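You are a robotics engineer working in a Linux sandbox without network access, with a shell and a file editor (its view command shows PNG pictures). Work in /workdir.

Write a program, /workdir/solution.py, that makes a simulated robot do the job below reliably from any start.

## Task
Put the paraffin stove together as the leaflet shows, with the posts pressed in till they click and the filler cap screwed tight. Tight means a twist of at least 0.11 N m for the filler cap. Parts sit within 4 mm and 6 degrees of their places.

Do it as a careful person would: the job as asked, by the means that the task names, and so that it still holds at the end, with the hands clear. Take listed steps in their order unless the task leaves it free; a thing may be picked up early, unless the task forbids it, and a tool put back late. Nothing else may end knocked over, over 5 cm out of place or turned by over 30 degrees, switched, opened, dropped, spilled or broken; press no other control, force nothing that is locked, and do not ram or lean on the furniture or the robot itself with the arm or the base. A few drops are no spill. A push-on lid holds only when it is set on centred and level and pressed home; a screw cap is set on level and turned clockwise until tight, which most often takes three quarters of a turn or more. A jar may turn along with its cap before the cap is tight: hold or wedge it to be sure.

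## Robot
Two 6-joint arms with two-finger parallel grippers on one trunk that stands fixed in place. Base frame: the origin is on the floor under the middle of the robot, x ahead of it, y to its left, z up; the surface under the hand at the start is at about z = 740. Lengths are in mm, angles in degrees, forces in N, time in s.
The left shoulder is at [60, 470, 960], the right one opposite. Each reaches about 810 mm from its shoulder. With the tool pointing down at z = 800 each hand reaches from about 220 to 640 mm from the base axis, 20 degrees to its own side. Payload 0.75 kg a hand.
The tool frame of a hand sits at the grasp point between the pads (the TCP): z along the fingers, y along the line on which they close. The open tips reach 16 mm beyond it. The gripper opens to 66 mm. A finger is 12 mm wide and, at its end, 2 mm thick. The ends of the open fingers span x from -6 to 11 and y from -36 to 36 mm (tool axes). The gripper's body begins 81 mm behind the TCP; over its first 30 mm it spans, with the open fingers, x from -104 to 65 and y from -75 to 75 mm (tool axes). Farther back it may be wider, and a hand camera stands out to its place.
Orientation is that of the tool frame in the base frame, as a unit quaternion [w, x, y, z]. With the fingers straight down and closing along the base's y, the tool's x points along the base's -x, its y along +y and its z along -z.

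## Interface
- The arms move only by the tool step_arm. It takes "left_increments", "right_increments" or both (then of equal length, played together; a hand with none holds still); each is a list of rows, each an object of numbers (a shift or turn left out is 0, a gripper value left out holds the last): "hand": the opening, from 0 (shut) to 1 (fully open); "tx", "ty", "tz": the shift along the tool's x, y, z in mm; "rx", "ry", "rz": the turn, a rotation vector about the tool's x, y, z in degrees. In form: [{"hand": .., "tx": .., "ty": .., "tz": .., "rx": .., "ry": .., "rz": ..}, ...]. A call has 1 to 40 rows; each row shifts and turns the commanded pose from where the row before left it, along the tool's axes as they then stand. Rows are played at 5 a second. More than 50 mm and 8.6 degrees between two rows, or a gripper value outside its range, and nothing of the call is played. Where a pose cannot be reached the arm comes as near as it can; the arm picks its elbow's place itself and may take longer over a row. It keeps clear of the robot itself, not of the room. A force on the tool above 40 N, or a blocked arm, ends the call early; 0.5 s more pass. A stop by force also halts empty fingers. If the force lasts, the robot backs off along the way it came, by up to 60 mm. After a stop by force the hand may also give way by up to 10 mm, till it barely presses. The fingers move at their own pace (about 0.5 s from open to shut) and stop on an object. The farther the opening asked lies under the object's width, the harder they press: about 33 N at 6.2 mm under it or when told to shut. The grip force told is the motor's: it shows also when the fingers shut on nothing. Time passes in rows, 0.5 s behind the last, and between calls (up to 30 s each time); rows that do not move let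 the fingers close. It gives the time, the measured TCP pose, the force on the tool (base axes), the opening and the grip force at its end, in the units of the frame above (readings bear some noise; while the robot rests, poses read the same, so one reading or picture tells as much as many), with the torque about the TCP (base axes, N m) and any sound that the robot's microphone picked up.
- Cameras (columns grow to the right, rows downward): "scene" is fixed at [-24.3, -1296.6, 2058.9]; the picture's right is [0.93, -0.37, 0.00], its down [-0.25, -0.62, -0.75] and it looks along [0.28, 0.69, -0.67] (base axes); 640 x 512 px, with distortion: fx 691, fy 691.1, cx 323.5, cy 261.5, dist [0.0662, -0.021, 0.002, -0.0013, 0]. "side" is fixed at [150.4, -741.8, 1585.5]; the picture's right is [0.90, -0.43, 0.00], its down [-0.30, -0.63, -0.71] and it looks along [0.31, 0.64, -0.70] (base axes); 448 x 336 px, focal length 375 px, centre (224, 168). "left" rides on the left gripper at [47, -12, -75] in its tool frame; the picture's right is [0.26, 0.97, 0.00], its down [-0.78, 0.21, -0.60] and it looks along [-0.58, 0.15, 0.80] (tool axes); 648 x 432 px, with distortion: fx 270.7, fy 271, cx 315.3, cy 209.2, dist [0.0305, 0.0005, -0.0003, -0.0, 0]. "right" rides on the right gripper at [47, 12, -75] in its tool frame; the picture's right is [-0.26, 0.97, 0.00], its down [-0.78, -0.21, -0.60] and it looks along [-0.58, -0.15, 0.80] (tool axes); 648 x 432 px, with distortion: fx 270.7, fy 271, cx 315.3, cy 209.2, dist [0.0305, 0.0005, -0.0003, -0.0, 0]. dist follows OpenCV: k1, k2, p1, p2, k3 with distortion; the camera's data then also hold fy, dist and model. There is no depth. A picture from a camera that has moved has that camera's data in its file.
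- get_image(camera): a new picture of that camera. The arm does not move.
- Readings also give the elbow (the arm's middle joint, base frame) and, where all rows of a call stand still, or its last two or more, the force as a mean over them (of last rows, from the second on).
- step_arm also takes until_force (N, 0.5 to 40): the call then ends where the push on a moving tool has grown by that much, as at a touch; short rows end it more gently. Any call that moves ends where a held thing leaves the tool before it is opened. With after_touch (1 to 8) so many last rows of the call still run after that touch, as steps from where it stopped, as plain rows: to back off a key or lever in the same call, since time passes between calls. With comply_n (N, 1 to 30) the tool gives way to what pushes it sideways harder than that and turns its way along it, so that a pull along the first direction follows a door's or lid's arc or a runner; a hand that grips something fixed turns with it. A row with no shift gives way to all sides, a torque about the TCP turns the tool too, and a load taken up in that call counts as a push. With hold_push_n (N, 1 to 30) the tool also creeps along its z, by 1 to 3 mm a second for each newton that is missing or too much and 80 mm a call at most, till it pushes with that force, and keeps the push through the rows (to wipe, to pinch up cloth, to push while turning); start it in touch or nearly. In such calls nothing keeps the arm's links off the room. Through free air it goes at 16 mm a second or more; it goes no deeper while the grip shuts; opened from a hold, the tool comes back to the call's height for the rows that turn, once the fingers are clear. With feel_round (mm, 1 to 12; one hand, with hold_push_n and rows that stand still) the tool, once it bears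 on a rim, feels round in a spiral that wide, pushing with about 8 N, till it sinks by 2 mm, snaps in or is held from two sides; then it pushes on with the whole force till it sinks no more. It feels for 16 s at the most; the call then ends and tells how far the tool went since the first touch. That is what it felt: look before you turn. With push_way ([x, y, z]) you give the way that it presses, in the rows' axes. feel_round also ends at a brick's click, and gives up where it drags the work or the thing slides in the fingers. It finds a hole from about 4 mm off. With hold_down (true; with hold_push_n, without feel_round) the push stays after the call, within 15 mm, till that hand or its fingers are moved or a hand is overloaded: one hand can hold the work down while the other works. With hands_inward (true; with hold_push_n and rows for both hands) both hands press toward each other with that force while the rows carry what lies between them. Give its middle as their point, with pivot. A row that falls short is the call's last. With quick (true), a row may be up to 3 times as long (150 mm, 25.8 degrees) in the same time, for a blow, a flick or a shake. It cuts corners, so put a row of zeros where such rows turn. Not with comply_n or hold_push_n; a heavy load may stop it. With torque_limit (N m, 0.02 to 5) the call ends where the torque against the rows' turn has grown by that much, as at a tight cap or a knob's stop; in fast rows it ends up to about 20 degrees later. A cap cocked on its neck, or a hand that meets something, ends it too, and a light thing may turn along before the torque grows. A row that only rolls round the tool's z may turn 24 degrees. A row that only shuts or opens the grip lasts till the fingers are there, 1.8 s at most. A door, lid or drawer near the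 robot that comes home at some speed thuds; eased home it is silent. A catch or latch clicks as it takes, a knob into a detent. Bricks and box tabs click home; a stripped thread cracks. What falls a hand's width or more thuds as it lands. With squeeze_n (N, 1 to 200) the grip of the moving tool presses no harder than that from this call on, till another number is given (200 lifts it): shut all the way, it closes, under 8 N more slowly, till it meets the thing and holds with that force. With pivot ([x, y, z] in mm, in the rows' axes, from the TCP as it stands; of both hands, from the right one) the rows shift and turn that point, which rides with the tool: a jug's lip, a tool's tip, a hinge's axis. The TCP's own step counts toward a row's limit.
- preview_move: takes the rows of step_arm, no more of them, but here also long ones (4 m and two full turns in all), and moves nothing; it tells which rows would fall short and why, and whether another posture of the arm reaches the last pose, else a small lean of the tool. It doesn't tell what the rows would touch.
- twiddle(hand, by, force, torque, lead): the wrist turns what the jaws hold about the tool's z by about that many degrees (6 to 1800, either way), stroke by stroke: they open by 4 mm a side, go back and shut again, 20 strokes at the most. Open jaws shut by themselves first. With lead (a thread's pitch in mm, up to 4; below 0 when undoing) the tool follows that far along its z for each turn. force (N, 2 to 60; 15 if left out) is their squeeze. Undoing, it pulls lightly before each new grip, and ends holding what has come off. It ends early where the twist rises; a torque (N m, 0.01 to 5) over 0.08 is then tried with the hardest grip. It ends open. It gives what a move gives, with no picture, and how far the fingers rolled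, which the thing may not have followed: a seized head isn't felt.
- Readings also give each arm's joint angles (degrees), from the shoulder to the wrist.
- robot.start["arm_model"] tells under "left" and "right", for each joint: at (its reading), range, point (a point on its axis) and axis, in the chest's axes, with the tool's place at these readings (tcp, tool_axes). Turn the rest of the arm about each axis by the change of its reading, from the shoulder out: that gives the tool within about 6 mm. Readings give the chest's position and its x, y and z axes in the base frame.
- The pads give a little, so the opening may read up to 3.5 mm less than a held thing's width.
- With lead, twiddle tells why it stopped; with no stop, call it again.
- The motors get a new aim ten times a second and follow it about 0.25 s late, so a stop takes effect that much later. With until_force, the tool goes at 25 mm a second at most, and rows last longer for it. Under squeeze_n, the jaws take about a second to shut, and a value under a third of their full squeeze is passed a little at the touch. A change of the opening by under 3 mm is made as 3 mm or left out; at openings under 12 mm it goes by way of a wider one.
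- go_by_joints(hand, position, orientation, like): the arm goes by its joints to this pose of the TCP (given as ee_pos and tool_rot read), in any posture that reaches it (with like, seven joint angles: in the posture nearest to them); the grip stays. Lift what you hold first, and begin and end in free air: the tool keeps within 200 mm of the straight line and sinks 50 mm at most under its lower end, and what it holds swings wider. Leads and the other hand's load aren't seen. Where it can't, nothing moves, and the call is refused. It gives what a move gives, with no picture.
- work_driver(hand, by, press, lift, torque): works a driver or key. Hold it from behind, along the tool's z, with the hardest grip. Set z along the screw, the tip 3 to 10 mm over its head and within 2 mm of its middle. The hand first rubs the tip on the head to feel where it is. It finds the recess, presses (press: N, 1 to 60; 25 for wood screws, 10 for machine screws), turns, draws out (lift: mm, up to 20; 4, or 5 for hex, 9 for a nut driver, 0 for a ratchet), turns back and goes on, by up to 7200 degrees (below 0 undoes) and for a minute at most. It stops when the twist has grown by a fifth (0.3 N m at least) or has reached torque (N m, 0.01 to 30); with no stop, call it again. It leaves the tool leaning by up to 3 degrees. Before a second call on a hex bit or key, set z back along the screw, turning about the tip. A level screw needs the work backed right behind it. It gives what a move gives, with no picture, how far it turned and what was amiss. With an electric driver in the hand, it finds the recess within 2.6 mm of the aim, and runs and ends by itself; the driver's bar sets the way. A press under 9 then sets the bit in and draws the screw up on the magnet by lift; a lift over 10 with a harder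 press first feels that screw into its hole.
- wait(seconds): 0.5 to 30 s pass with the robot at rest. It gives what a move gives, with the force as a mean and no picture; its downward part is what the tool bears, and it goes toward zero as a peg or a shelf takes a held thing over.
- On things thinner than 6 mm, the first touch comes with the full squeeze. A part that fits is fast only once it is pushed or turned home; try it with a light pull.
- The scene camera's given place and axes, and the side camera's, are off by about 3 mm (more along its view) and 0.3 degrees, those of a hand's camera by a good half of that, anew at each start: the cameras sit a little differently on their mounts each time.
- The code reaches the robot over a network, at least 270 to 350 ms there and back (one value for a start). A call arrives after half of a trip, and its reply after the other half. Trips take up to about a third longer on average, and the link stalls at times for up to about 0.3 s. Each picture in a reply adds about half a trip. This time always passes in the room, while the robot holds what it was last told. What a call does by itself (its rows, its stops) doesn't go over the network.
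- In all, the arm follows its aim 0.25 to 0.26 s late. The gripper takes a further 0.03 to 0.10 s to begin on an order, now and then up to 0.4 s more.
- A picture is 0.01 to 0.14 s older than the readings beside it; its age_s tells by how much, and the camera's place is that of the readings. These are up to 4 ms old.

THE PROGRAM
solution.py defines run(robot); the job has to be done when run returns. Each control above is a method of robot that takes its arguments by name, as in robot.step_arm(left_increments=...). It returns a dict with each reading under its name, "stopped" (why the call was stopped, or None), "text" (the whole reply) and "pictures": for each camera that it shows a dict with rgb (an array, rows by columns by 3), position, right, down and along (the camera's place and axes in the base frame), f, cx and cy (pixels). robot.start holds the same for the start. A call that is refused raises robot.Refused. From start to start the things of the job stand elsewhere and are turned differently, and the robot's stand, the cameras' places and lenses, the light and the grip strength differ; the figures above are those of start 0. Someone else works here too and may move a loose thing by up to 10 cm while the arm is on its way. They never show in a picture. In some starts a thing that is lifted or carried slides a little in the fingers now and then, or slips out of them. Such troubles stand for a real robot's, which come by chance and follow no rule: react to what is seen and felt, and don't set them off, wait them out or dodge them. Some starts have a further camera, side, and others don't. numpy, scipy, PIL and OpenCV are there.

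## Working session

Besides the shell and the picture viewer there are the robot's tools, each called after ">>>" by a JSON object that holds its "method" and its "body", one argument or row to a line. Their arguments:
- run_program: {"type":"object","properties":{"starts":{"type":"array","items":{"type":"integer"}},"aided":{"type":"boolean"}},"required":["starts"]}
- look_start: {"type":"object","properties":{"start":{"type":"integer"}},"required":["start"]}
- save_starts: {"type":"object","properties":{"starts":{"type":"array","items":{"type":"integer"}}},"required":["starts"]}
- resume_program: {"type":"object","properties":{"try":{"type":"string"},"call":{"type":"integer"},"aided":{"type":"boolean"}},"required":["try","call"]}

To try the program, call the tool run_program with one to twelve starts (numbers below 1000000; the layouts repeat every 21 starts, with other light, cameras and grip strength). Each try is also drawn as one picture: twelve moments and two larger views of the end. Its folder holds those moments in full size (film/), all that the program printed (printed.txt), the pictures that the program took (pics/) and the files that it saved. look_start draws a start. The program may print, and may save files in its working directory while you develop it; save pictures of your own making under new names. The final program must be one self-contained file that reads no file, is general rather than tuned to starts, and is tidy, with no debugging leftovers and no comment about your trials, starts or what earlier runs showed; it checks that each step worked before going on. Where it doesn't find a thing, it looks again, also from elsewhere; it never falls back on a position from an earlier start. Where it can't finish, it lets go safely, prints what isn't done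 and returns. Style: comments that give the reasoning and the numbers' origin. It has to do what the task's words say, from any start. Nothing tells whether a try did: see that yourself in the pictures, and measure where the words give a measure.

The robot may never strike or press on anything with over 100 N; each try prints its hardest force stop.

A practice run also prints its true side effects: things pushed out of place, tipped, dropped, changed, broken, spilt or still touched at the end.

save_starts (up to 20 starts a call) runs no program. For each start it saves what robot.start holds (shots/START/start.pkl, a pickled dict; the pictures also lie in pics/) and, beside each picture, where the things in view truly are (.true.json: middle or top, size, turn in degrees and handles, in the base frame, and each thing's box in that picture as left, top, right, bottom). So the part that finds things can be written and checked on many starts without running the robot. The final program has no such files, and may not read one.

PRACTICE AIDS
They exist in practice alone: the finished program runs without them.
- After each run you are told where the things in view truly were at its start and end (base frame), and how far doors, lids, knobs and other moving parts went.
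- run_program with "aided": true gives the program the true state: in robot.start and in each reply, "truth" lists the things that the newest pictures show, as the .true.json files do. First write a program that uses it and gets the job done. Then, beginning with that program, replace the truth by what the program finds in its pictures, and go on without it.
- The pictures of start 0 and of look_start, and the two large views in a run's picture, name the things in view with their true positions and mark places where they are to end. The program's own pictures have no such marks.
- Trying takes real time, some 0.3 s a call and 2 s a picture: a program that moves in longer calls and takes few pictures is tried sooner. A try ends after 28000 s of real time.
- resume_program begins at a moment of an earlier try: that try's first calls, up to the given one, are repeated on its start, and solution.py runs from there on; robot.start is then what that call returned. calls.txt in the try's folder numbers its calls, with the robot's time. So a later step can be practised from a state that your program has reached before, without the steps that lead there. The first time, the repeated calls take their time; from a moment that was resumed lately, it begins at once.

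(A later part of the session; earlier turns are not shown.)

```bash
cd /workdir; cat src/f_bench.py src/h_steps.py
```

```text
# ---------------------------------------------------------------- the bench: looking and getting about

TABLE_HEIGHT = 740.0
TABLE_SIGMAS = np.array([0, 0, 2, 0.1, 0.1, 0])
# How far (sigmas) a thing may have been nudged, and may be from a find on the table. One that has
# fallen may rest on another.
NUDGED = np.array([6, 6, 0, 0, 0, 3])
STANDING = np.array([10, 10, 0.3, 0.1, 0.1, 10])
FALLEN = np.array([10, 10, 8, 8, 8, 8])
# True matches score 0.25 to 0.6, false ones mostly under 0.1.
SEEN, FOUND = 0.16, 0.2
# More evidence than a chance match of a few points gives.
PROOF = 3.0
UPRIGHT = np.eye(4)


class Guess(NamedTuple):
    """Where a lost thing may be, and how far (sigmas) from there."""
    seat: Seat
    nudge: np.ndarray
    rest: np.ndarray = UPRIGHT


class Bench:
    """Both arms and all things, with the means to find things and to keep clear of them."""

    def __init__(self, robot):
        self.robot, self.belief = robot, Belief()
        self.left, self.right = (Arm(robot, self.belief, name) for name in ('left', 'right'))
        self.left.pair = self.right.pair = self.left, self.right
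        self.table = Thing(self.belief, 'table')
        self.table.put(None, shift(z=TABLE_HEIGHT), TABLE_SIGMAS)
        self.things, self.attempt, self.random = [], 0, np.random.default_rng(0)
        self.tank = self.new('tank', TANK, 360)

    def new(self, name, shape, period=0):
        self.things.append(Thing(self.belief, name, shape, period))
        return self.things[-1]

    def known(self, but=()):
        return [thing for thing in self.things if thing.is_known() and thing not in but]

    def other(self, arm):
        return self.right if arm is self.left else self.left

    def photo(self, arm):
        picture = self.robot.get_image(camera=arm.name)['pictures'][arm.name]
        arm.read_camera(camera_pose(picture))
        return View(picture, arm, self.other(arm))

    def compare(self, view, thing, guess=None):
        """Match a thing near where it is believed to be: score, number of points, and what Belief.learn takes."""
        index = view.arm.depends() | set(view.arm.mount_errors) | thing.depends()
        pose, slopes, prior = self.belief.linearise(lambda x: inv(view.pose(x)) @ thing.pose(x), index)
        prior = prior + np.diag([0.1, 0.1, 0.1, 0.03, 0.03, 0.03]) ** 2
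        others = [(other.shape, inv(view.pose()) @ other.pose()) for other in self.known([thing])]
        score, count, change, information = match(view, thing.shape.dulled() if thing.lies() else thing.shape, pose, prior, others,
                                                  None if guess is None else to_six(inv(pose) @ guess))
        return score, count, (slopes, prior, change, information)

    def track(self, view, thing, guess=None):
        """Learn from a picture, if it shows the thing within 4.5 sigmas of the belief. Gives the evidence:
        above zero only then, and the weightier either way the more edges should have shown."""
        score, count, (slopes, prior, change, information) = self.compare(view, thing, guess)
        evidence = min(count, 100) * (score - 0.1)
        if score < SEEN or change @ inv(prior) @ change > 4.5 ** 2:
            return min(evidence, 0)
        self.belief.learn(slopes, prior, change, information)
        return evidence

    def sight(self, views, thing, nudge):
        """The evidence, if it is proof, that a thing is within a nudge (sigmas) of where it is believed to
        be. A fit can stick at wrong edges, so wide searches from either view may outbid the close one."""
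        best = PROOF, self.belief.x, self.belief.cov
        _, x, cov = best
        for share, order, weight in ((0.15, 1, 1.0), (1, 1, 0.8), (1, -1, 0.8))[:len(views) + 1]:
            self.belief.x, self.belief.cov = x.copy(), cov.copy()
            self.belief.loosen(thing.index, np.multiply(nudge, share))
            evidence = weight * sum(self.track(view, each) for each in (thing, *thing.marks) for view in views[::order])
            log('   evidence', thing.name, share, order, round(evidence, 1), 'best', round(best[0], 1)) if (evidence < 10 if share < 1 else evidence > best[0]) else 0
            if evidence > best[0]:
                best = evidence, self.belief.x, self.belief.cov
        evidence, self.belief.x, self.belief.cov = best
        return evidence if evidence > PROOF else 0

    def weigh(self, views, thing, guesses, enough):
        """Believe the guess that the pictures bear out best, if they give enough evidence for it."""
        x, cov, before = self.belief.x, self.belief.cov, dict(vars(thing))
        best = enough, x, cov, before
        for seat, nudge, rest in guesses:
            self.belief.x, self.belief.cov = x.copy(), cov.copy()
            thing.put(*seat, np.multiply(nudge, 0.1), rest)
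            evidence = self.sight(views, thing, nudge)
            log('  guess', thing.name, seat.pose()[:3, 3], tilt(rest).round(), round(evidence, 1), thing.pose()[:3, 3], tilt(thing.pose()).round()) if evidence else 0
            # One rod is easily taken for its neighbour.
            if evidence > best[0] and (not thing.shape.is_rod or self.is_vacant(thing, thing.pose(), 0.9)):
                best = evidence, self.belief.x, self.belief.cov, dict(vars(thing))
        evidence, self.belief.x, self.belief.cov, state = best
        vars(thing).update(state)
        return evidence > enough

    def is_vacant(self, thing, pose, level=0.1):
        """Whether a find at this pose keeps clear, at that share of its height, of all that is known.
        What lies may lie on something, and nothing can be mistaken for the tank."""
        inner = thing.shape.radius * (0.4 if thing.shape.boxes else 0.9)
        ring = apply(pose, [polar(radius, angle, level * thing.shape.top) for radius in (0, inner / 2, inner) for angle in range(0, 360, 45)])
        ring[:, 2] = np.maximum(ring[:, 2], ring[0, 2])
        return thing is self.tank or all(other.shape.gap(apply(inv(other.pose()), ring)).min() > 0
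                                         for other in self.known([thing, self.left.held, self.right.held]))

    def spot(self, view, thing, around, reach, rest=UPRIGHT, sigmas=(8, 8, 12, 3, 3, 8)):
        """Search the table round a place. Gives the pose (camera frame) of the best find, or None."""
        floor = inv(view.pose()) @ self.table.pose() @ shift(around[0], around[1])
        core = thing.with_marks().core()
        others = [(other.shape, inv(view.pose()) @ other.pose()) for other in self.known([thing])]
        into = np.kron(np.eye(2), rest[:3, :3])
        prior = into.T @ np.diag(sigmas) ** 2 @ into
        best = FOUND, None
        finds = [place @ rest for merit, place in search(view, core, floor, reach, rest)
                 if merit > 0.15 and self.is_vacant(thing, view.pose() @ place @ rest)]
        for pose in finds[:4]:
            score, _, change, _ = match(view, core, pose, prior, others)
            # A corner alone fits anywhere, so what is mostly out of sight counts for less.
            score *= min(1, 0.3 + Edges(view, core, pose).share)
            if score > best[0]:
                best = score, pose @ to_pose(change)
        return best[1]

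    def turned(self, view, thing, pose):
        """Find how a spotted thing is turned. Of its like turns, one that was pushed aside has the
        nearest to its last."""
        if not thing.period:
            return pose
        last = bearing((inv(view.pose() @ pose) @ thing.pose())[:, 0]) if thing.parent else 0
        span = min(thing.period, 180) if thing.parent else thing.period
        return best_turn(view, thing.with_marks(), pose, last + np.arange(-span / 2, span / 2, 2.5))

    def on_table(self, pose, height=0.0):
        """The level seat, so high over the table, that lies under a pose."""
        pose = inv(self.table.pose()) @ pose
        return Seat(self.table, shift(*pose[:2, 3], height) @ turn('z', bearing(pose[:, 0])))

    # -- calibration

    def viewpoint(self, arm, target, heading, lean, distance, roll=0.0, row=14.0):
        """A tool pose whose camera has the target so far ahead, so many degrees in from the tool's z:
        between and before the fingers."""
        pose = pointing((0, 0, 0), heading, lean, roll)
        ray = np.array([-np.sin(np.radians(row)), 0.07 * arm.side, np.cos(np.radians(row))])
        return shift(*(target - apply(pose, arm.mount[:3, 3] + distance * ray / norm(ray)))) @ pose

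    def sight_tank(self, view):
        """While an arm's errors are still large, the tank is searched for round where it should show."""
        pose = self.spot(view, self.tank, self.tank.pose()[:2, 3], 120)
        if pose is None:
            return []
        believed = inv(pose) @ inv(view.pose()) @ self.tank.pose()
        pose = pose @ turn('z', bearing(believed[:, 0]))
        return [(view, pose)] if self.track(view, self.tank, guess=pose) > PROOF else []

    def first_sighting(self, arm):
        """Look for the tank from high up, as the arm's errors are not known yet."""
        self.tank.parent, self.tank.lost = None, True
        for place in ((480, 0), (480, 200 * arm.side), (330, 100 * arm.side), (620, 100 * arm.side)):
            arm.move(self.viewpoint(arm, np.r_[place, TABLE_HEIGHT + 90], arm.heading(place), 20, 320, row=20))
            view = self.photo(arm)
            pose = self.spot(view, self.tank, place, 350)
            if pose is not None:
                pose = self.turned(view, self.tank, pose)
                self.tank.put(*self.on_table(view.pose() @ pose), STANDING * (6, 6, 1, 1, 1, 1))
                if self.track(view, self.tank, guess=pose) > PROOF:
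                    return view, inv(view.pose()) @ self.tank.pose()
                self.tank.parent, self.tank.lost = None, True
        raise Trouble('the tank was not found')

    def forget_errors(self, keep_offsets):
        self.belief.fade(self.table.index, TABLE_SIGMAS)
        for arm in (self.left, self.right):
            offsets = self.belief.x[arm.errors[:6]]
            self.belief.fade(arm.errors, ARM_SIGMAS)
            self.belief.fade(arm.mount_errors, MOUNT_SIGMAS)
            self.belief.x[arm.errors[:6]] = offsets * keep_offsets

    def refit(self, sightings):
        """The first fits were linearised far from the truth, so they are done again from here. Gives the
        arms of those that agree."""
        self.tank.put(self.table, self.tank.relative(), STANDING)
        self.forget_errors(keep_offsets=True)
        agreed = []
        for view, pose in sightings:
            self.belief.fade(view.arm.slack, SLACK_SIGMAS)
            agreed += [view.arm] if self.track(view, self.tank, guess=pose) > PROOF else []
        for arm in (self.left, self.right):
            self.belief.fade(arm.slack, SLACK_SIGMAS)
        return agreed

    def home(self, arm):
        place = (330, 340 * arm.side, 1040)
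        return pointing(place, arm.heading(place), 15)

    def view_tank(self, arm, swing, lean, roll, distance):
        target = apply(self.tank.pose(), (0, 0, DECK))
        poses = (self.viewpoint(arm, target, arm.heading(target) + swing, lean + more, distance, roll, 18) for more in range(0, 25, 4))
        pose = next(filter(arm.can_reach, poses), None)
        if pose is None:
            return []
        arm.move(pose)
        return self.sight_tank(self.photo(arm))

    def calibrate(self):
        """Learn each arm's errors from views of the tank in many postures, high ones first."""
        self.forget_errors(keep_offsets=False)
        for arm in sorted((self.left, self.right), key=lambda arm: abs(arm.reading[1, 3])):
            arm.jump(self.home(arm))
        sightings = [self.first_sighting(self.left)]
        for arm in (self.left, self.right):
            # One arm alone cannot tell an error of its azimuth from the tank's place.
            self.belief.loosen(self.tank.index, 4 * NUDGED)
            for posture in ((5, 25, 0, 310), (20, 12, 40, 280), (-20, 12, -40, 280), (-22, 42, 30, 240),
                            (22, 42, -30, 240), (0, 48, 0, 210), (0, 25, 0, 210)):
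                sightings += self.view_tank(arm, *posture)
            arm.move(self.home(arm))
        self.refit(sightings)
        agreed = self.refit(sightings)
        # All this is void if the tank has not stood still.
        closing = self.view_tank(self.left, 0, 30, 0, 280)
        self.left.move(self.home(self.left))
        log('calibration', len(sightings), agreed.count(self.left), agreed.count(self.right), len(closing))
        if not closing or min(agreed.count(self.left), agreed.count(self.right)) < 5 - self.attempt:
            raise Trouble('the views of the tank do not agree')
# ---------------------------------------------------------------- the job

def leaning(place, leans):
    return [pointing(place, 0, lean) for lean in leans]


def either_way_up(grips):
    return [grip @ turn('z', roll) for grip in grips for roll in (0, 180)]


def rod_grips(height, leans):
    """The pads lie mostly ahead of the TCP; a rod that crosses behind it is squeezed out backward."""
    return [grip @ shift(z=-5) for grip in leaning((0, 0, height), leans)]


def tip_grips(radius, height):
    """For a rod on the table: the fingers' lowest corners touch the table beside it."""
    return either_way_up(pointing((radius, 0, height), 0, lean) @ shift(6, 0, -16.5) for lean in (36, 44, 52, 60))


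def wall_grips(radius, leans=(20, 26, 32, 38)):
    """One finger inside a tube and one outside, 15 mm deep, leaning along the wall."""
    return [grip for side in (-1, 1) for grip in leaning((0, side * radius, 82), leans)]


def fallen_wall_grips(radius):
    return either_way_up(wall_grips(radius, (30, 38, 46, 54)))


def rim_grips():
    """Pinch the rim, leaning in against the plate's sag, with one of its holes right under the camera."""
    return [turn('z', 60 + side * angle) @ pointing((-114.3, 0, 2), 0, 6, 90 * side) @ shift(z=-16)
            for angle in (14, 19) for side in (-1, 1)]


def prong_grips():
    """Take a prong end to end: the ring then hangs under the line between the pads, and cannot swing."""
    return [turn('z', 45) @ pointing((-62.5, 0, 29), 90 * side, lean) for lean in (30, 36, 42, 48) for side in (-1, 1)]


CAP_PART = Part(leaning((0, 0, 20), (0, 8, 16)), opening=50, width=32.8, squeeze=15, hover=22, entry=6, play=0.8, watch=0)
WICK_PART = Part(rod_grips(96, (32, 38, 44, 50, 56)), opening=24, width=8, squeeze=20,
                 hover=112, entry=95, play=0.9, watch=220, stop=34, fallen=[dict(grips=tip_grips(4, 88))])
NARROW_PART = Part(leaning((0, 0, 70), (26, 32, 38, 44)), opening=OPEN, width=57, squeeze=20,
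                   hover=48, entry=6, play=1.5, watch=230,
                   fallen=[dict(grips=either_way_up(grip @ shift(z=-5) for grip in leaning((0, 0, 72), (38, 46, 54, 62)))),
                           dict(grips=fallen_wall_grips(28), opening=22, width=4.5, squeeze=30, tips=True)])
WIDE_PART = Part(wall_grips(47), opening=22, width=2.5, squeeze=30, hover=100, entry=9, play=1.0, watch=230,
                 fallen=[dict(grips=fallen_wall_grips(47))], tips=True)
JACKET_PART = WIDE_PART._replace(grips=wall_grips(65), entry=7, play=1.2, fallen=[dict(grips=fallen_wall_grips(65))])
SPREADER_PART = Part(leaning((-4, 0, 28.5), (28, 34, 40)), opening=34, width=14, squeeze=20,
                     hover=24, entry=6, play=1.2, watch=230)
POST_PART = Part(rod_grips(115, (26, 32, 38, 44, 50, 56)), opening=26, width=10, squeeze=40,
                 hover=40, entry=18, play=0.8, watch=230, stop=-8, push=30, fallen=[dict(grips=tip_grips(5, 108))])
PLATE_PART = Part(rim_grips(), opening=15, width=3, squeeze=200,
                  hover=60, entry=14, play=1.2, watch=310, stop=4, deep=True, tips=True)
SUPPORT_PART = Part(prong_grips(), opening=OPEN, width=59, squeeze=200,
                    hover=40, entry=11, play=1.0, watch=280, stop=4, tips=True, loose=True)
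CAP_OPENING = CAP_PART.width + RELEASE
POST_FOOT = 55.5


class Assembly(Hands):

    def __init__(self, robot):
        super().__init__(robot)
        self.cap, self.plate = self.new('filler cap', CAP), self.new('drip plate', PLATE, 120)
        self.wicks = self.new('wick rack', rack_shape(WICK_RACK, wick_pieces, WICK_HOLES), 180)
        self.posts = self.new('post rack', rack_shape(POST_RACK, post_pieces, POST_HOLES), 180)
        self.narrow, self.wide = self.new('narrow sleeve', NARROW), self.new('wide sleeve', WIDE)
        self.jacket, self.spreader = self.new('heat jacket', JACKET), self.new('flame spreader', SPREADER)
        self.support = self.new('pot support', SUPPORT, 90)

    def scores(self, count):  # dev
        return [round(float(x['score']), 2) for x in self.robot.fits[-count:]]  # dev

    def look_round(self):
        self.persist(self.calibrate, attempts=3)
        self.survey(self.right, [self.narrow, self.wide, self.jacket, self.spreader, self.support])
        self.go_home(self.right)
        self.survey(self.left, [self.cap, self.wicks, self.posts, self.plate])

    def place(self, arm, thing, part, x=0.0, y=0.0, z=0.0):
        self.persist(self.fit, arm, thing, part, Seat(self.tank, shift(x, y, z)))
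        if thing.name in ('heat jacket', 'post', 'drip plate'):
            self.tank.marks.append(thing)

    def hold_tank(self, arm, work):
        """Press the shut fingers on the tank's shoulder, across from the neck, so that it cannot turn."""
        spots = (apply(self.tank.pose(), polar(100, angle * arm.side, 55)) for angle in (40, 55, 70, 85))
        options = [(0, pointing(spot, arm.heading(spot) + swing, lean) @ shift(z=-16.5))
                   for spot in spots for swing in (-30, -15, 0, 15, 30) for lean in (20, 30, 40)]
        hand = np.vstack([self.other(arm).body, finger_points(CAP_OPENING)])
        taken = np.vstack([apply(shift(z=z) @ work @ turn('z', roll), hand) for z in (0, 50) for roll in (-20, 20)])
        pose = self.best_beside(arm, options, 0, taken, [self.tank])
        self.travel(arm, shift(z=18) @ pose, width=0)
        start = arm.pose()[2, 3]  # dev
        free_force = self.touch(arm, pose[:3, 3])
        self.bear_down(arm, arm.pose()[:3, 3], free_force + 14)
        log('hold tank', arm.q.round(), start - arm.pose()[2, 3], arm.force)
        if arm.force[2] < free_force + 10:
            raise Trouble('the tank could not be held')

    def tighten_cap(self):
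        """Turn in strokes of 40 degrees, which is all the room that the burner leaves the fingers. Their
        squeeze limits the twist: they slip at 0.17 to 0.3 N m, before the thread or the tank gives."""
        arm, holder, seat = self.left, self.right, Seat(self.tank, shift(*NECK[:2], 57.3))
        grip = pointing((0, 0, 23), 0, 0, -20)
        if self.tank.lost:
            self.find(self.tank)
        self.travel(arm, shift(z=40) @ seat.pose() @ grip, width=CAP_OPENING)
        self.look(arm, CAP_PART)
        self.hold_tank(holder, seat.pose() @ grip @ turn('z', 20))
        self.look(arm, CAP_PART)
        arm.move(seat.pose() @ grip, speed=14)
        arm.settle(seat.pose() @ grip, 1.5)
        start, stroke, squeeze, twists, tight = arm.command, 40, 12, [], 0
        while tight < 2 and len(twists) < 36:
            drift = arm.pose()[2, 3] - (seat.pose() @ grip)[2, 3]
            if drift > 2:
                start = start + 0.4 * drift * (arm.solve(shift(z=-1) @ arm.pose()) - arm.q)
            arm.send([arm.command, start, start, start + np.eye(6)[5] * stroke], [CAP_OPENING, None, 0], squeeze_n=squeeze)
            twists.append(arm.torque[2])
            # The wrist's own friction shows in the first, free turns.
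            twist = twists[-1] - min(np.median(twists[:7]), 0.05)
            log(len(twists), twists[-1], round(twist, 2), arm.opening, (inv(seat.pose()) @ arm.pose())[:3, 3], holder.force)
            # With a noise of 0.025 N m, one high reading or two fair ones prove the 0.11 N m.
            tight += int(twist > 0.13) + int(twist > 0.17)
            # Fingers that slip far walk off the cap, so the last strokes are short.
            stroke, squeeze = (15, min(squeeze + 2, 18)) if twist > 0.07 else (40, squeeze)
        arm.relax(CAP_OPENING)
        arm.move(shift(z=45) @ arm.pose(), speed=16)
        holder.move(shift(z=40) @ holder.pose(), speed=16)
        if tight < 2:
            raise Trouble('the filler cap did not get tight')
        self.cap.put(self.tank, seat.frame, (0.5, 0.5, 3, 0.5, 0.5, 0))
        self.verify(arm, self.cap, CAP_PART, seat)

    def screw_on_cap(self):
        self.place(self.left, self.cap, CAP_PART, *NECK[:2], 64)
        self.persist(self.tighten_cap, attempts=3)

    def draw_rod(self, rack, half, pieces, holes, name):
        """Single out the rod nearest to the left arm."""
        if rack.lost:
            self.find(rack)
        holes.sort(key=lambda hole: norm(apply(rack.pose(), hole) - self.left.base[:3, 3]))
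        rod = self.new(name, Shape(pieces()))
        rod.put(rack, shift(*holes.pop(0)), (0.3, 0.3, 0.3, 0.7, 0.7, 0))
        rack.shape = rack_shape(half, pieces, holes)
        return rod

    def put_in_wicks(self):
        holes = list(WICK_HOLES)
        for tube in TUBES:
            self.place(self.left, self.draw_rod(self.wicks, WICK_RACK, wick_pieces, holes, 'wick'), WICK_PART, *tube[:2], 6)

    def put_on_burner(self):
        self.place(self.right, self.narrow, NARROW_PART, z=DECK)
        self.place(self.right, self.wide, WIDE_PART, z=DECK)
        self.place(self.right, self.jacket, JACKET_PART, z=DECK)
        self.place(self.right, self.spreader, SPREADER_PART, z=DECK + 73)

    def press_in_posts(self):
        holes = list(POST_HOLES)
        for socket in SOCKETS:
            self.place(self.left, self.draw_rod(self.posts, POST_RACK, post_pieces, holes, 'post'), POST_PART, *socket[:2], POST_FOOT)

    def put_on_plate(self):
        self.place(self.left, self.plate, PLATE_PART, z=POST_FOOT + 122)

    def put_on_support(self):
        self.place(self.right, self.support, SUPPORT_PART, z=POST_FOOT + 125)

    def steps(self):
        return [('finding the parts', self.look_round), ('filler cap', self.screw_on_cap), ('wicks', self.put_in_wicks),
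                ('sleeves, jacket and spreader', self.put_on_burner), ('posts', self.press_in_posts),
                ('drip plate', self.put_on_plate), ('pot support', self.put_on_support)]


def run(robot):
    job = Assembly(robot)
    steps = job.steps()
    try:
        while steps:
            steps[0][1]()
            steps.pop(0)
        print('The stove is put together.')
    except Trouble as trouble:
        print(f'Stopped, as {trouble}. Not done: {"; ".join(name for name, _ in steps)}.')
    try:
        job.persist(job.finish, attempts=3)
    except Trouble as trouble:
        print(f'The hands are not clear, as {trouble}.')
```

```bash
cd /workdir; sed -n 1,260p src/g_hands.py
```

```text
# ---------------------------------------------------------------- finding, planning, taking and setting down

log = print  # dev
# The hand comes in from so far behind a grip, and opens by so much to let go.
BACK, RELEASE = 55.0, 10.0
# How far (sigmas) a thing may sit off the planned grip or slide in it, and may move as it is let go.
HELD = np.array([2.0, 0.7, 2.0, 1.5, 3.0, 1.5])
SLID = np.array([6, 0.8, 6, 4, 8, 3])
DROPPED = np.array([5, 5, 8, 4, 4, 4])


class Part(NamedTuple):
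    """How to handle a part. Heights are those of its foot over its seat."""
    grips: list      # tool poses in the part's frame
    opening: float   # of the fingers on the way in
    width: float     # between the shut fingers
    squeeze: float
    hover: float     # high enough to come in from the side
    entry: float     # where it begins to be guided
    play: float      # how far off it may be there
    watch: float     # from how far the other hand looks on; 0 if it need not
    stop: float = -3.0
    push: float = 0.0
    fallen: list = ()    # other ways (changes to these fields) to hold it when it lies on its side
    deep: bool = False   # the fingers feel their way down, to get all the hold that there is
    tips: bool = False   # it tips in the grip before a snag can be felt
    loose: bool = False  # its seat does not centre it


class Hands(Bench):
    """Handles things."""

    # -- keeping clear

    def clearance(self, arm, pose, opening=None, ignore=(), load=True):
        """How far the hand at this pose, with what it holds, keeps from all else (up to 40 mm)."""
        fingers = apply(pose, finger_points(arm.opening if opening is None else opening))
        rest = apply(pose, arm.body)
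        if arm.held and load:
            # What is held by its edge may sag by 9 degrees.
            held = apply(pose @ arm.held.relative(), arm.held.shape.points())
            held[:, 2] -= 0.15 * norm(held[:, :2] - pose[:2, 3], axis=1)
            rest = np.vstack([rest, held])
        points = np.vstack([fingers, rest])
        least = min(40.0, (rest if self.table in ignore else points)[:, 2].min() - self.table.pose()[2, 3])
        # The robot's own platform ends at x = 190 and z = 835; on it each arm has a round foot.
        least = min(least, np.maximum(points[:, 0] - 190, points[:, 2] - 835).min() - 5,
                    norm(points[:, :2] - arm.base[:2, 3], axis=1).min() - 110)
        for thing in self.known([arm.held]):
            local = apply(inv(thing.pose()), rest if thing in ignore else points)
            near = (norm(local[:, :2], axis=1) < thing.shape.radius + least) & (local[:, 2] < thing.shape.top + least)
            if near.any():
                least = min(least, thing.shape.gap(local[near]).min())
        if self.other(arm) in ignore:
            return least
        # The other hand's points lie farther apart, hence the allowance.
        return min(least, self.other(arm).outside().query(points, distance_upper_bound=70)[0].min() - 20)

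    def raised(self, arm, pose, height):
        """The pose lifted to this height, and drawn in as far as the arm's reach asks."""
        pose = shift(z=height - pose[2, 3]) @ pose
        back = shift(*polar(-10, arm.heading(pose[:3, 3])))
        for _ in range(15):
            q = arm.solve(pose)
            if q[2] < 22 or q[4] > 115:
                pose = back @ pose
        return pose

    def free_way(self, arm, goal, opening, margin):
        """Poses that lead to the goal, straight or else over everything. The way has to keep the margin,
        except near its ends, where there may be less room."""
        start = arm.pose()
        ends = [(pose[:3, 3], self.clearance(arm, pose, opening)) for pose in (start, goal)]

        def is_clear(q):
            pose = arm.pose(q=q)
            need = min([margin] + [room - 3 + margin * norm(pose[:3, 3] - place) / 80 for place, room in ends])
            # The wrist's joints end at 126 and 175 degrees.
            return q[4] < 124 and abs(q[5]) < 170 and self.clearance(arm, pose, opening) >= need

        bridges = [(self.raised(arm, start, height), self.raised(arm, goal, height))
                   for height in np.arange(max(start[2, 3], goal[2, 3]), 1200, 30)]
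        ways = [[goal]] + [[up, over, goal] for up, over in bridges]
        # The tool's shortest turn may be one that the wrist cannot make; halving the joints' turns avoids it.
        ways += [[up, arm.pose(q=(arm.solve(up) + arm.solve(over)) / 2), over, goal] for up, over in bridges]
        return next((way for way in ways if all(map(is_clear, arm.route(way, 25)))), None)

    def go_home(self, arm, first=True):
        """A hand that holds something keeps it level."""
        home = self.home(arm)
        if arm.held:
            swing = arm.heading(home[:3, 3]) - arm.heading(arm.pose()[:3, 3])
            home[:3, :3] = (turn('z', swing) @ arm.pose())[:3, :3]
        self.travel(arm, home, None if arm.held else OPEN, first)

    def travel(self, arm, goal, width=None, first=True):
        """Go to a pose. If there is no way, the other hand makes room."""
        if not arm.anchored:
            arm.jump(arm.pose())
        opening = max(arm.opening, width or 0)
        way = self.free_way(arm, goal, opening, 20)
        if not way and first:
            log('making room for', arm.name)
            self.go_home(self.other(arm), first=False)
            way = self.free_way(arm, goal, opening, 20)
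        way = way or self.free_way(arm, goal, opening, 6)
        if not way:
            raise Trouble(f'the {arm.name} hand has no free way')
        arm.move(*way, width=width)

    def ease(self, arm, poses, opening, ignore=()):
        """How well the arm can work at the first pose, coming by the others: the room round the hand,
        less a little for a stretched elbow, a straight wrist and rolled joints."""
        if not all(arm.can_reach(pose) for pose in poses):
            return -np.inf
        q = arm.solve(poses[0])
        strain = 0.12 * max(0, 65 - q[2]) + 0.2 * max(0, 28 - q[4]) + 0.04 * abs(q[3]) + 0.02 * abs(q[5])
        return min(12, *(self.clearance(arm, pose, opening, ignore, load=False) for pose in poses)) - strain

    def best_beside(self, arm, options, opening, taken, ignore=()):
        """Of several (cost, pose), the best pose that keeps away from the points that the other hand takes."""
        taken, hand = cKDTree(taken), np.vstack([arm.body, finger_points(opening)])

        def merit(option):
            cost, pose = option
            room = taken.query(apply(pose, hand))[0].min() - 50
            return min(self.ease(arm, [pose], opening, (self.other(arm), *ignore)), room) - cost

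        return max(options, key=merit)[1]

    def hidden(self, eye, points):
        """The share of these points that the stove hides from an eye."""
        distance = norm(points - eye, axis=1)
        rays = (points - eye) / distance[:, None]
        depths = [thing.shape.cast(apply(inv(thing.pose()), eye), rays @ thing.pose()[:3, :3])[0]
                  for thing in self.known() if thing is self.tank or (thing.parent is self.tank and thing.shape.radius > 40)]
        return np.mean(np.min(depths, axis=0) < distance)

    def watch(self, arm, thing, part, seat, put):
        """Put a hand where its camera has a good view of the other hand setting a part down."""
        # The tank has to stay in the picture too.
        target = np.minimum(apply(seat.pose(), (0, 0, part.entry + 20)), (np.inf, np.inf, TABLE_HEIGHT + 145))
        busy = np.vstack([apply(put, np.vstack([self.other(arm).body, finger_points(part.opening)])),
                          apply(seat.pose(), thing.shape.points())])
        taken = np.vstack([busy + (0, 0, z) for z in np.linspace(max(part.stop, 0), part.hover + 20, 4)])
        options = [(0.03 * more + 0.02 * abs(swing), self.viewpoint(arm, target, arm.heading(target) + swing, lean, part.watch + more, row=20))
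                   for more in (0, 30, 60, 100) for lean in (50, 42, 34, 26) for swing in (0, -12, 12, -24, 24, -36, 36)]
        here = arm.pose()
        seen = apply(inv(here), target) - arm.mount[:3, 3]
        if norm(seen) < part.watch + 100 and seen @ turn('y', -20)[:3, 2] > 0.95 * norm(seen):
            options.append((0.03 * (norm(seen) - part.watch) - 4, here))
        wanted = apply(shift(z=part.hover) @ seat.pose(), lattice((-12, -12, 0), (12, 12, thing.shape.top), 40))
        options = [(cost + 12 * self.hidden(apply(pose, arm.mount[:3, 3]), wanted), pose) for cost, pose in options if arm.can_reach(pose)]
        # What did not work out is looked at from somewhere else.
        options = [(cost + 4 * self.attempt * self.random.random(), pose) for cost, pose in options]
        pose = self.best_beside(arm, options, OPEN, taken)
        if pose is not here:
            self.travel(arm, pose, width=OPEN)

    # -- finding

    def spots(self, views, thing, around, reach, rest=UPRIGHT):
        """Guesses from searching the table in these pictures."""
        guesses, nudge = [], FALLEN if thing.origin else STANDING
        for view in views:
            # The camera's own place is uncertain too.
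            pose = self.spot(view, thing, around, reach, rest, np.maximum(0.8 * nudge, (0, 0, 1.5, 0.4, 0.4, 0)))
            if pose is not None:
                seat = self.on_table(view.pose() @ self.turned(view, thing, pose) @ inv(rest))
                guesses.append(Guess(seat, nudge, rest))
        return guesses

    def overview(self, arm, place, swing=0, height=0):
        target = np.r_[place[:2], TABLE_HEIGHT + height]
        poses = (self.viewpoint(arm, target, arm.heading(target) + swing, lean, 370, row=24) for lean in range(0, 50, 5))
        pose = next((pose for pose in poses if arm.can_reach(pose) and self.clearance(arm, pose, OPEN, [self.other(arm)]) > 20), None)
        if pose is None:
            return []
        self.travel(arm, pose, width=OPEN)
        return [self.photo(arm)]

    def survey(self, arm, things):
        """Find the things on one arm's side of the table, the large ones first."""
        views = [view for x, y in ((340, 90), (370, 320), (600, 400), (600, 220))
                 for view in self.overview(arm, (x, y * arm.side))]
        for thing in sorted(things, key=lambda thing: -thing.shape.radius):
            self.weigh(views, thing, self.spots(views, thing, (480, 250 * arm.side), 420), 2 * PROOF)

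    def clear_hands(self):
        """Lift the hands straight up, and take them aside."""
        for arm in (self.left, self.right):
            if not arm.anchored:
                arm.jump(arm.pose())
            if arm.pose()[2, 3] < 1000:
                arm.move(self.raised(arm, arm.pose(), 1010), speed=24)
        for arm in (self.left, self.right):
            self.go_home(arm)

    def find(self, thing, seat=None):
        """Search for a lost thing from several sides: where it was last, then over the whole table. A part
        may have fallen back, into its seat, straight down on anything, or over."""
        self.clear_hands()
        places = [(x, y) for x in (360, 580) for y in (-380, -190, 0, 190, 380)]
        guesses = [Guess(known, DROPPED) for known in (thing.origin, seat) if known and known.parent.is_known()]
        if thing.parent:
            last = thing.pose()
            places = [last[:2, 3]] + sorted(places, key=lambda place: norm(place - last[:2, 3]))
            guesses += [Guess(self.on_table(last, height), FALLEN) for height in np.arange(0, last[2, 3] - TABLE_HEIGHT + 5, 18)]
        for place in places:
            arm = self.left if place[1] > 0 else self.right
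            arm = self.other(arm) if arm.held else arm
            # As long as the stove is lost, the hand keeps above it.
            views = [view for swing in (25, 0, -25) for view in self.overview(arm, place, swing, 90 * self.tank.lost)]
            if thing.origin and not self.tank.lost:
                self.sight(views, self.tank, NUDGED)
            guesses += self.spots(views, thing, place, 220)
            if thing.origin and thing.shape.top > thing.shape.radius:
                guesses += self.spots(views, thing, place, 220, thing.shape.lying())
            if views and self.weigh(views, thing, guesses, 4 * PROOF):
                return
            guesses = []
        raise Trouble(f'the {thing.name} was not found')

    def lose(self, thing):
        thing.put(self.table, inv(self.table.pose()) @ thing.pose(), np.zeros(6))
        thing.lost = True

    def confirm(self, views, thing, nudge):
        if not self.sight(views, thing, nudge):
            self.lose(thing)
            raise Trouble(f'the {thing.name} is not where it should be')

    # -- taking and setting down

    def best_hold(self, arm, base, angles, grip, opening, back, thing):
        """Of a grip turned by these angles about a thing's axis, the ease and tool pose of the best."""
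        poses, ignore = [base @ turn('z', angle) @ grip for angle in angles], [thing, self.table, self.other(arm)]
        return max(((self.ease(arm, [pose, shift(z=40) @ pose, pose @ shift(z=-back)], opening, ignore), pose) for pose in poses),
                   key=lambda entry: entry[0])

    def best_put(self, arm, thing, part, seat, grip):
        rise = shift(z=max(part.stop, 0))
        ease, pose = self.best_hold(arm, rise @ seat.pose(), thing.like_turns(), grip, min(part.width + RELEASE, OPEN), 0, thing)
        return ease, inv(rise) @ pose

    def plan(self, arm, thing, part, seat):
        """The arm and way to hold that suit both ends best, with the tool's poses for taking and setting down."""
        ways, angles, ends = [part], thing.like_turns(), [thing.local]
        if thing.lies():
            ways, angles = [part._replace(**changes) for changes in part.fallen], [0]
            if not thing.shape.is_rod:
                # A tube rolls till it meets something, which the hand has to lean away from. It may be
                # stood up on either end.
                angles = [0, -12, 12, -24, 24]
                ends.append(thing.local @ shift(z=thing.shape.top) @ turn('x', 180))
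        for arm in (arm, self.other(arm)):
            options = []
            for way, grip in ((way, grip) for way in ways for grip in way.grips):
                second, put = self.best_put(arm, thing, way, seat, grip)
                for thing.local in ends:
```

```bash
cd /workdir; sed -n 260,520p src/g_hands.py; cat harness.py
```

```text
                for thing.local in ends:
                    first, take = self.best_hold(arm, thing.pose(), angles, grip, way.opening, BACK, thing)
                    options.append((min(first, second) + 0.2 * (first + second), way, take, put, thing.local))
            # What did not work out is tried with another grip.
            merit, way, take, put, thing.local = max(options, default=(-np.inf, part, None, None, thing.local),
                                                     key=lambda option: option[0] + self.attempt * self.random.random())
            log('plan', thing.name, arm.name, round(merit, 1), *(() if take is None else (180 - tilt(take).round(), arm.solve(take).round(), arm.solve(put).round())))
            if merit > -10:
                return arm, way, take, put
        self.lose(thing)
        raise Trouble(f'there is no way to handle the {thing.name}')

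    def approach(self, arm, thing, part, grip):
        """Look at a thing from just behind the grip."""
        self.travel(arm, thing.pose() @ grip @ shift(z=-BACK), width=part.opening)
        views = [self.photo(arm)]
        if thing.parent is self.table:
            self.confirm(views, thing, FALLEN / 2 if thing.lies() else NUDGED)
        elif self.sight(views, thing.parent, NUDGED):
            self.confirm(views, thing, DROPPED / 3)
        elif not self.sight(views, thing, DROPPED / 3):
            # The fingers may hide what it stands on, but if it does not show either, both have been moved.
            self.lose(thing.parent)
            raise Trouble(f'the {thing.parent.name} is not where it should be')

    def take(self, arm, thing, part, grip):
        """Close in on a thing, and lift it if the fingers find its width."""
        pose = thing.pose() @ grip
        if part.deep or (thing.shape.is_rod and thing.lies()):
            arm.move(shift(z=12) @ pose, speed=20)
            arm.settle(shift(z=12) @ pose, 1.5)
            self.touch(arm, pose[:3, 3])
            # Fingers that shut fast while they bear on something dig in.
            arm.relax()
            arm.grip(0, squeeze_n=7)
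        else:
            arm.move(pose, speed=24)
            arm.settle(pose, 2.5)
        arm.grip(0, squeeze_n=part.squeeze)
        log('grasp', to_six(inv(pose) @ arm.pose())[:3], 'opening', arm.opening, self.scores(2))
        if not max(part.width - 4.5, 0.5) < arm.opening < part.width + 3:
            arm.relax(part.opening)
            arm.move(pose @ shift(z=-BACK))
            raise Trouble(f'the fingers missed the {thing.name}')
        # The fingers centre the thing between them and line it up with their faces.
        local = inv(arm.pose()) @ thing.pose()
        thing.put(arm, np.eye(4), HELD, inv(to_pose(to_six(local @ grip) * (0, 1, 0, 1, 0, 1))) @ local)
        arm.held, arm.part, arm.least_opening = thing, part, max(arm.opening - 4.5, 0.3 * arm.opening)
        arm.move(shift(z=50) @ arm.pose(), speed=14)
        if part.tips:
            # How it hangs has to be known before it is carried over anything.
            self.sight([self.photo(arm)], thing, SLID)
            log('hangs', self.belief.x[thing.index], self.scores(2))

    def aim(self, arm, seat, height, near):
        """The tool pose that brings what it holds so high over a seat, turned most like a given pose."""
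        thing = arm.held
        yaw = bearing((inv(seat.pose()) @ near @ thing.relative())[:, 0])
        yaw -= wrap(yaw, thing.period) if thing.period else 0
        return seat.pose() @ turn('z', yaw) @ shift(z=height) @ inv(thing.relative())

    def offset(self, thing, seat):
        return (inv(seat.pose()) @ thing.pose())[:3, 3]

    def look(self, arm, part):
        """Pictures of the work, in which the tank has to be where it was."""
        views = [self.photo(eye) for eye in ([self.other(arm), arm] if part.watch else [arm])]
        self.confirm(views, self.tank, NUDGED / 2)
        return views

    def measure(self, arm, part):
        """Find how the held thing sits in the fingers. At worst it has swung far round between them."""
        views, thing = self.look(arm, part), arm.held
        swings = [Guess(Seat(arm, turn('y', angle)), SLID, thing.relative()) for angle in range(-48, 49, 12) if angle]
        seen = self.sight(views, thing, SLID) or self.weigh(views, thing, swings, 3 * PROOF)
        log('held', arm.held.name, self.belief.x[arm.held.index], self.scores(4), to_six(self.tank.pose())[[0, 1, 5]])
        if not seen:
            raise Trouble(f'the {arm.held.name} does not show in the fingers')

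    def lower(self, arm, part, seat):
        """Lower the held thing in steps, centred while it is above the entry, till it is down to the
        stop or meets resistance. Gives how high it is then."""
        thing, waits = arm.held, 0
        trace = []  # dev
        arm.move(self.aim(arm, seat, part.entry + 16, arm.pose()), speed=10)
        arm.sink(4)
        free_force = arm.force[2]
        for step in range(40):
            x, y, z = self.offset(thing, seat)
            trace.append(f'{x:.1f},{y:.1f},{z - part.entry:.1f}' + (f'/{arm.force[2] - free_force:.0f}' if arm.force[2] - free_force > 2 else ''))  # dev
            if z > part.entry + 2:
                free_force += 0.5 * np.clip(arm.force[2] - free_force, -2, 1)
            if z < part.stop + 1.5 or arm.force[2] - free_force > 4.5:
                break
            down = 3 if z > part.entry - 4 else np.clip(z - max(part.stop, 3), 3, 20)
            if np.hypot(x, y) > part.play and part.entry < z < part.entry + 8 and waits < 6:
                down, waits = 0.7, waits + 1
            aside = seat.pose()[:2, :2] @ (x, y) * (-0.7 if z > part.entry - 1 else -0.4)
            if part.tips and not part.loose and 2.5 < z < part.entry - 2.5:
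                # Circling lets it slip off a rim or a spigot's flat tip.
                down, aside = 2, aside + polar(1.5, 100 * step)[:2]
            trace[-1] += f'y{wrap(bearing((inv(seat.pose()) @ thing.pose())[:, 0]), thing.period):.1f}' if thing.period else ''  # dev
            arm.sink(down, arm.sideways(thing.pose()[:3, 3], aside))
        log('  lower', ' '.join(trace), 'z', round(z, 1), 'tilt', tilt(thing.pose()).round(1), arm.force)
        return z

    def touch(self, arm, point):
        """Sink toward a point, and past it, till the fingers meet something. Gives the force read before."""
        arm.sink(4)
        free_force = arm.force[2]
        for _ in range(14):
            if arm.force[2] - free_force > 3.5:
                break
            tcp = arm.pose()[:3, 3]
            arm.sink(np.clip(tcp[2] - point[2], 2, 4), arm.sideways(tcp, 0.6 * (point - tcp)[:2]))
        return free_force

    def bear_down(self, arm, point, force, done=lambda: False):
        """Press down by degrees, up to this reading, keeping the TCP over a point."""
        for _ in range(20):
            if done() or arm.force[2] > force:
                return
            tcp = arm.pose()[:3, 3]
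            log('   press', tcp - point, tilt(arm.pose()).round(1), arm.force, arm.heard.split())
            arm.press(4, tcp, arm.sideways(tcp, 0.5 * (point - tcp)[:2]))

    def set_down(self, arm, part, seat, put):
        self.travel(arm, self.aim(arm, seat, part.hover, put))
        if part.watch:
            self.watch(self.other(arm), arm.held, part, seat, put)
        self.measure(arm, part)
        if part.hover > part.entry + 40:
            arm.move(self.aim(arm, seat, part.hover, put))
            arm.move(self.aim(arm, seat, 36, put), speed=12)
            self.measure(arm, part)
        arm.heard = ''
        is_in = self.lower(arm, part, seat) < max(part.stop, 0) + (9 if part.push else 4)
        if part.tips:
            self.measure(arm, part)
            # It will drop home once its highest side is well past the entry.
            rise = arm.held.shape.radius * np.sin(np.radians(tilt(inv(seat.pose()) @ arm.held.pose())))
            is_in = self.offset(arm.held, seat)[2] + rise < part.entry - 3.5
            log('  highest side', self.offset(arm.held, seat), round(rise, 1))
        if part.push:
            if is_in:
                self.bear_down(arm, self.aim(arm, seat, 0, put)[:3, 3], part.push, arm.has_clicked)
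            log('pressed', arm.force, self.offset(arm.held, seat), arm.heard.split())
            is_in = arm.held.clicked = arm.has_clicked()
        if not is_in:
            arm.move(self.aim(arm, seat, part.hover, put), speed=12)
            raise Trouble(f'the {arm.held.name} did not go in')

    def settle_in(self, thing, seat):
        yaw = bearing((inv(seat.pose()) @ thing.pose())[:, 0])
        thing.put(seat.parent, seat.frame @ turn('z', yaw), (0.7, 0.7, 1, 0.5, 0.5, 1))

    def let_go(self, arm, seat):
        """Open and withdraw upward. What was let go above its seat is expected to slide down."""
        thing, arm.held = arm.held, None
        self.settle_in(thing, seat)
        arm.relax(max(arm.opening, arm.part.width) + RELEASE)
        arm.move(shift(z=45) @ arm.pose(), speed=16)

    def put_back(self, arm):
        """Set what a hand holds down where it came from, by feel."""
        pose = arm.held.origin.pose() @ inv(arm.held.relative())
        self.travel(arm, shift(z=40) @ pose)
        self.touch(arm, pose[:3, 3])
        self.let_go(arm, arm.held.origin)

    def is_seated(self, thing, seat):
        """The task allows 4 mm and 6 degrees; measuring takes about a quarter of that."""
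        pose = inv(seat.pose()) @ thing.pose()
        return norm(pose[:3, 3]) < 3 and tilt(pose) < 4.5 and not (thing.period and abs(wrap(bearing(pose[:, 0]), thing.period)) > 4.5)

    def verify(self, arm, thing, part, seat):
        self.confirm(self.look(arm, part), thing, DROPPED)
        log('check', thing.name, to_six(inv(seat.pose()) @ thing.pose()), self.scores(4))
        if not self.is_seated(thing, seat):
            raise Trouble(f'the {thing.name} is not seated')

    def pick_up(self, arm, thing, part, seat):
        """Gives the arm that now holds the thing and the tool's pose for setting it down, or no arm if a
        close look shows that it is in its seat after all."""
        if thing.parent is not seat.parent and not thing.origin:
            thing.origin = Seat(thing.parent, thing.relative())
        arm, part, take, put = self.plan(arm, thing, part, seat)
        grip = inv(thing.pose()) @ take
        if part.watch:
            self.watch(self.other(arm), thing, part, seat, put)
        self.approach(arm, thing, part, grip)
        if self.is_seated(thing, seat) and not part.push:
            self.settle_in(thing, seat)
            return None, put
        self.take(arm, thing, part, grip)
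        return arm, put

    def fit(self, arm, thing, part, seat):
        """Bring a part to its seat, from wherever an earlier attempt has left it."""
        if thing.clicked and thing.parent is seat.parent:
            return
        for base in (self.tank, thing.parent):
            if base in self.things and base.lost:
                self.find(base)
        if thing.lost:
            self.find(thing, seat)
        # What tips in the grip slides a little at each snag, and needs a fresh grip in the end.
        if thing.parent in (self.left, self.right) and thing.parent.part.tips and self.attempt % 4 == 3:
            self.put_back(thing.parent)
        if thing.parent in (self.left, self.right):
            arm = thing.parent
            put = self.best_put(arm, thing, arm.part, seat, inv(thing.relative()))[1]
        else:
            arm, put = self.pick_up(arm, thing, part, seat)
        if arm:
            self.set_down(arm, arm.part, seat, put)
            self.let_go(arm, seat)
            if not thing.clicked:
                self.verify(arm, thing, part, seat)

    def recover(self):
        """After a stop: see what is still in the hands, and lift them clear."""
        for arm in (self.left, self.right):
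            if not arm.anchored:
                arm.read(self.robot.wait(seconds=1))
                if arm.held and arm.opening < arm.least_opening:
                    self.lose(arm.held)
                    arm.held = None
                arm.jump(arm.pose())
                if not arm.held and arm.opening > 2:
                    arm.grip(arm.opening + RELEASE)
                arm.move(self.raised(arm, arm.pose(), arm.pose()[2, 3] + 30), speed=14)

    def persist(self, action, *arguments, attempts=8):
        for self.attempt in range(attempts):
            try:
                if self.attempt:
                    self.recover()
                return action(*arguments)
            except Trouble as trouble:
                if self.attempt + 1 == attempts:
                    raise
                print(f'Trying again, as {trouble}.')

    def finish(self):
        """Leave nothing in the hands, and the hands clear."""
        for arm in (self.left, self.right):
            if arm.held:
                self.put_back(arm)
        self.clear_hands()
# dev only: logs calls and fits
import pickle,time,os,traceback,numpy as np
import stove as S
np.set_printoptions(precision=2,suppress=True,linewidth=200)
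class Proxy:
    def __init__(s,robot):
        s._r=robot; s.start=robot.start; s.Refused=robot.Refused; s.log=[('start',{},s.strip(robot.start))]; s.npic=0; s.fits=[]; s.t=0; s.truth=robot.start.get('truth')
    def strip(s,r):
        r=dict(r)
        if r.get('pictures'): r['pictures']={k:{a:b for a,b in v.items() if a!='rgb'} for k,v in r['pictures'].items()}
        return r
    def __getattr__(s,n):
        f=getattr(s._r,n)
        def call(**kw):
            r=f(**kw); s.log.append((n,kw,s.strip(r))); s.t=r.get('t',s.t)
            if n=='get_image': s.npic+=1; s.truth=r.get('truth',s.truth)
            extra=[l for l in r['text'].split('\n') if l and not any(l.startswith(k) for k in ('t:','left_','right_','chest','left joints','right joints'))] if n!='get_image' else []
            if r.get('stopped') or extra: print(f'  [{len(s.log)-1}] !!',n,r['stopped'],extra)
            return r
        return call
def hook(px):
    m0=S.match; ph0=S.Bench.photo
    def photo(self,arm):
        LAST[:]=[self]; v=ph0(self,arm); v.n=px.npic; v.call=len(px.log)-1; return v
    S.Bench.photo=photo
    c0=S.Bench.compare
    def compare(self,view,thing,guess=None):
        sc,cnt,l=c0(self,view,thing,guess); C=S.inv(view.pose())
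        px.fits.append(dict(n=view.n,call=view.call,arm=view.arm.name,name=thing.name,shape=thing.shape,pose=C@thing.pose(),prior=l[1],change=l[2],info=l[3],score=sc,count=cnt,others=[(o.shape,C@o.pose()) for o in self.known([thing])],free=np.packbits(view.free>0),cam=view.pose(),guess=guess))
        return sc,cnt,l
    S.Bench.compare=compare
LAST=[]
def dump():
    if LAST: save(LAST[-1],'end')
def go(robot,f):
    import sys,io
    px=Proxy(robot); hook(px); t=time.time(); out=sys.stdout; sys.stdout=buf=io.StringIO()
    try: f(px)
    except S.Trouble as e: print('TROUBLE',e); dump()
    except Exception: traceback.print_exc(file=buf); dump()
    finally:
        pickle.dump(dict(log=px.log,fits=px.fits),open('log.pkl','wb')); print('real %.0fs cpu %.0fs calls %d'%(time.time()-t,time.process_time(),len(px.log)))
        sys.stdout=out; open('dev.txt','w').write(buf.getvalue())
        print('\n'.join([l[:90] for l in buf.getvalue().splitlines() if l.startswith(('Trying','TROUBLE','>> ','Traceback'))][-5:]))

class P(pickle.Pickler):
    def persistent_id(s,o): return 'robot' if isinstance(o,Proxy) else None
def save(B,name):
    B.calls=getattr(B,'calls0',0)+len(B.robot.log)-1
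    with open(f'state_{name}.pkl','wb') as f: P(f).dump(B)
    print(f'== saved {name} at call {B.calls} t={B.robot.t}')
def load(robot,run,name):
    import glob
    class U(pickle.Unpickler):
        def persistent_load(s,i): return robot
    B=U(open(sorted(glob.glob(f'/workdir/runs/{run}*'))[0]+f'/state_{name}.pkl','rb')).load(); B.calls0=B.calls
    if not hasattr(B,'attempt'): B.attempt=0; B.random=np.random.default_rng(0)
    for t in B.things+[B.table]:
        for k,v in (('marks',[]),('origin',None),('clicked',False)):
            if not hasattr(t,k): setattr(t,k,v)
        if t.shape: t.shape.is_rod=t.shape.top>10*t.shape.radius
    for a in (B.left,B.right):
        if not hasattr(a,'part'): a.part=None
    return B
def resume(robot,run,name):
    B=load(robot,run,name); L,R=B.left,B.right
    if not hasattr(B.tank,'lost'):
        for t in B.things+[B.table]: t.lost=t.parent is None and t is not B.table
        B.wicks.period=B.posts.period=180
        L.pair=R.pair=L,R
        for a in (L,R): a.read(robot.start); a.anchored=False; a.least_opening=0
    return B
def whole(robot,B=None,first=0,last=99):
    B=B or S.Assembly(robot)
    for t in B.things:
        pass
    for k,(name,step) in enumerate(B.steps()):
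        if k<first or k>last: continue
        step(); save(B,'s%d'%k)
    B.persist(B.finish)

def inject(B,names,rng,span=(0.1,0.6)):
    """the named parts are let slip once each, somewhere on the first carry"""
    todo=set(names); t0=S.Hands.travel
    def travel(s,arm,goal,width=None,first=True):
        if arm.held and arm.held.name in todo:
            todo.discard(arm.held.name); f0=arm.follow
            def follow(path,width=None):
                del arm.follow
                k=max(2,int(len(path)*rng.uniform(*span))); path=path[:k+3]; o=arm.opening
                cmds=[q-arm.lag(q,0) for q in path]
                print('>> DROP',arm.held.name,'row',k,'at',(arm.pose(q=path[min(k,len(path)-1)])@arm.held.relative())[:3,3])
                arm.send(cmds+[cmds[-1]]*3,[None]*(len(cmds)-3)+[min(o+8,66),None,None,None,0])
                raise S.Trouble('not dropped?')
            arm.follow=follow
        return t0(s,arm,goal,width,first)
    S.Hands.travel=travel
```

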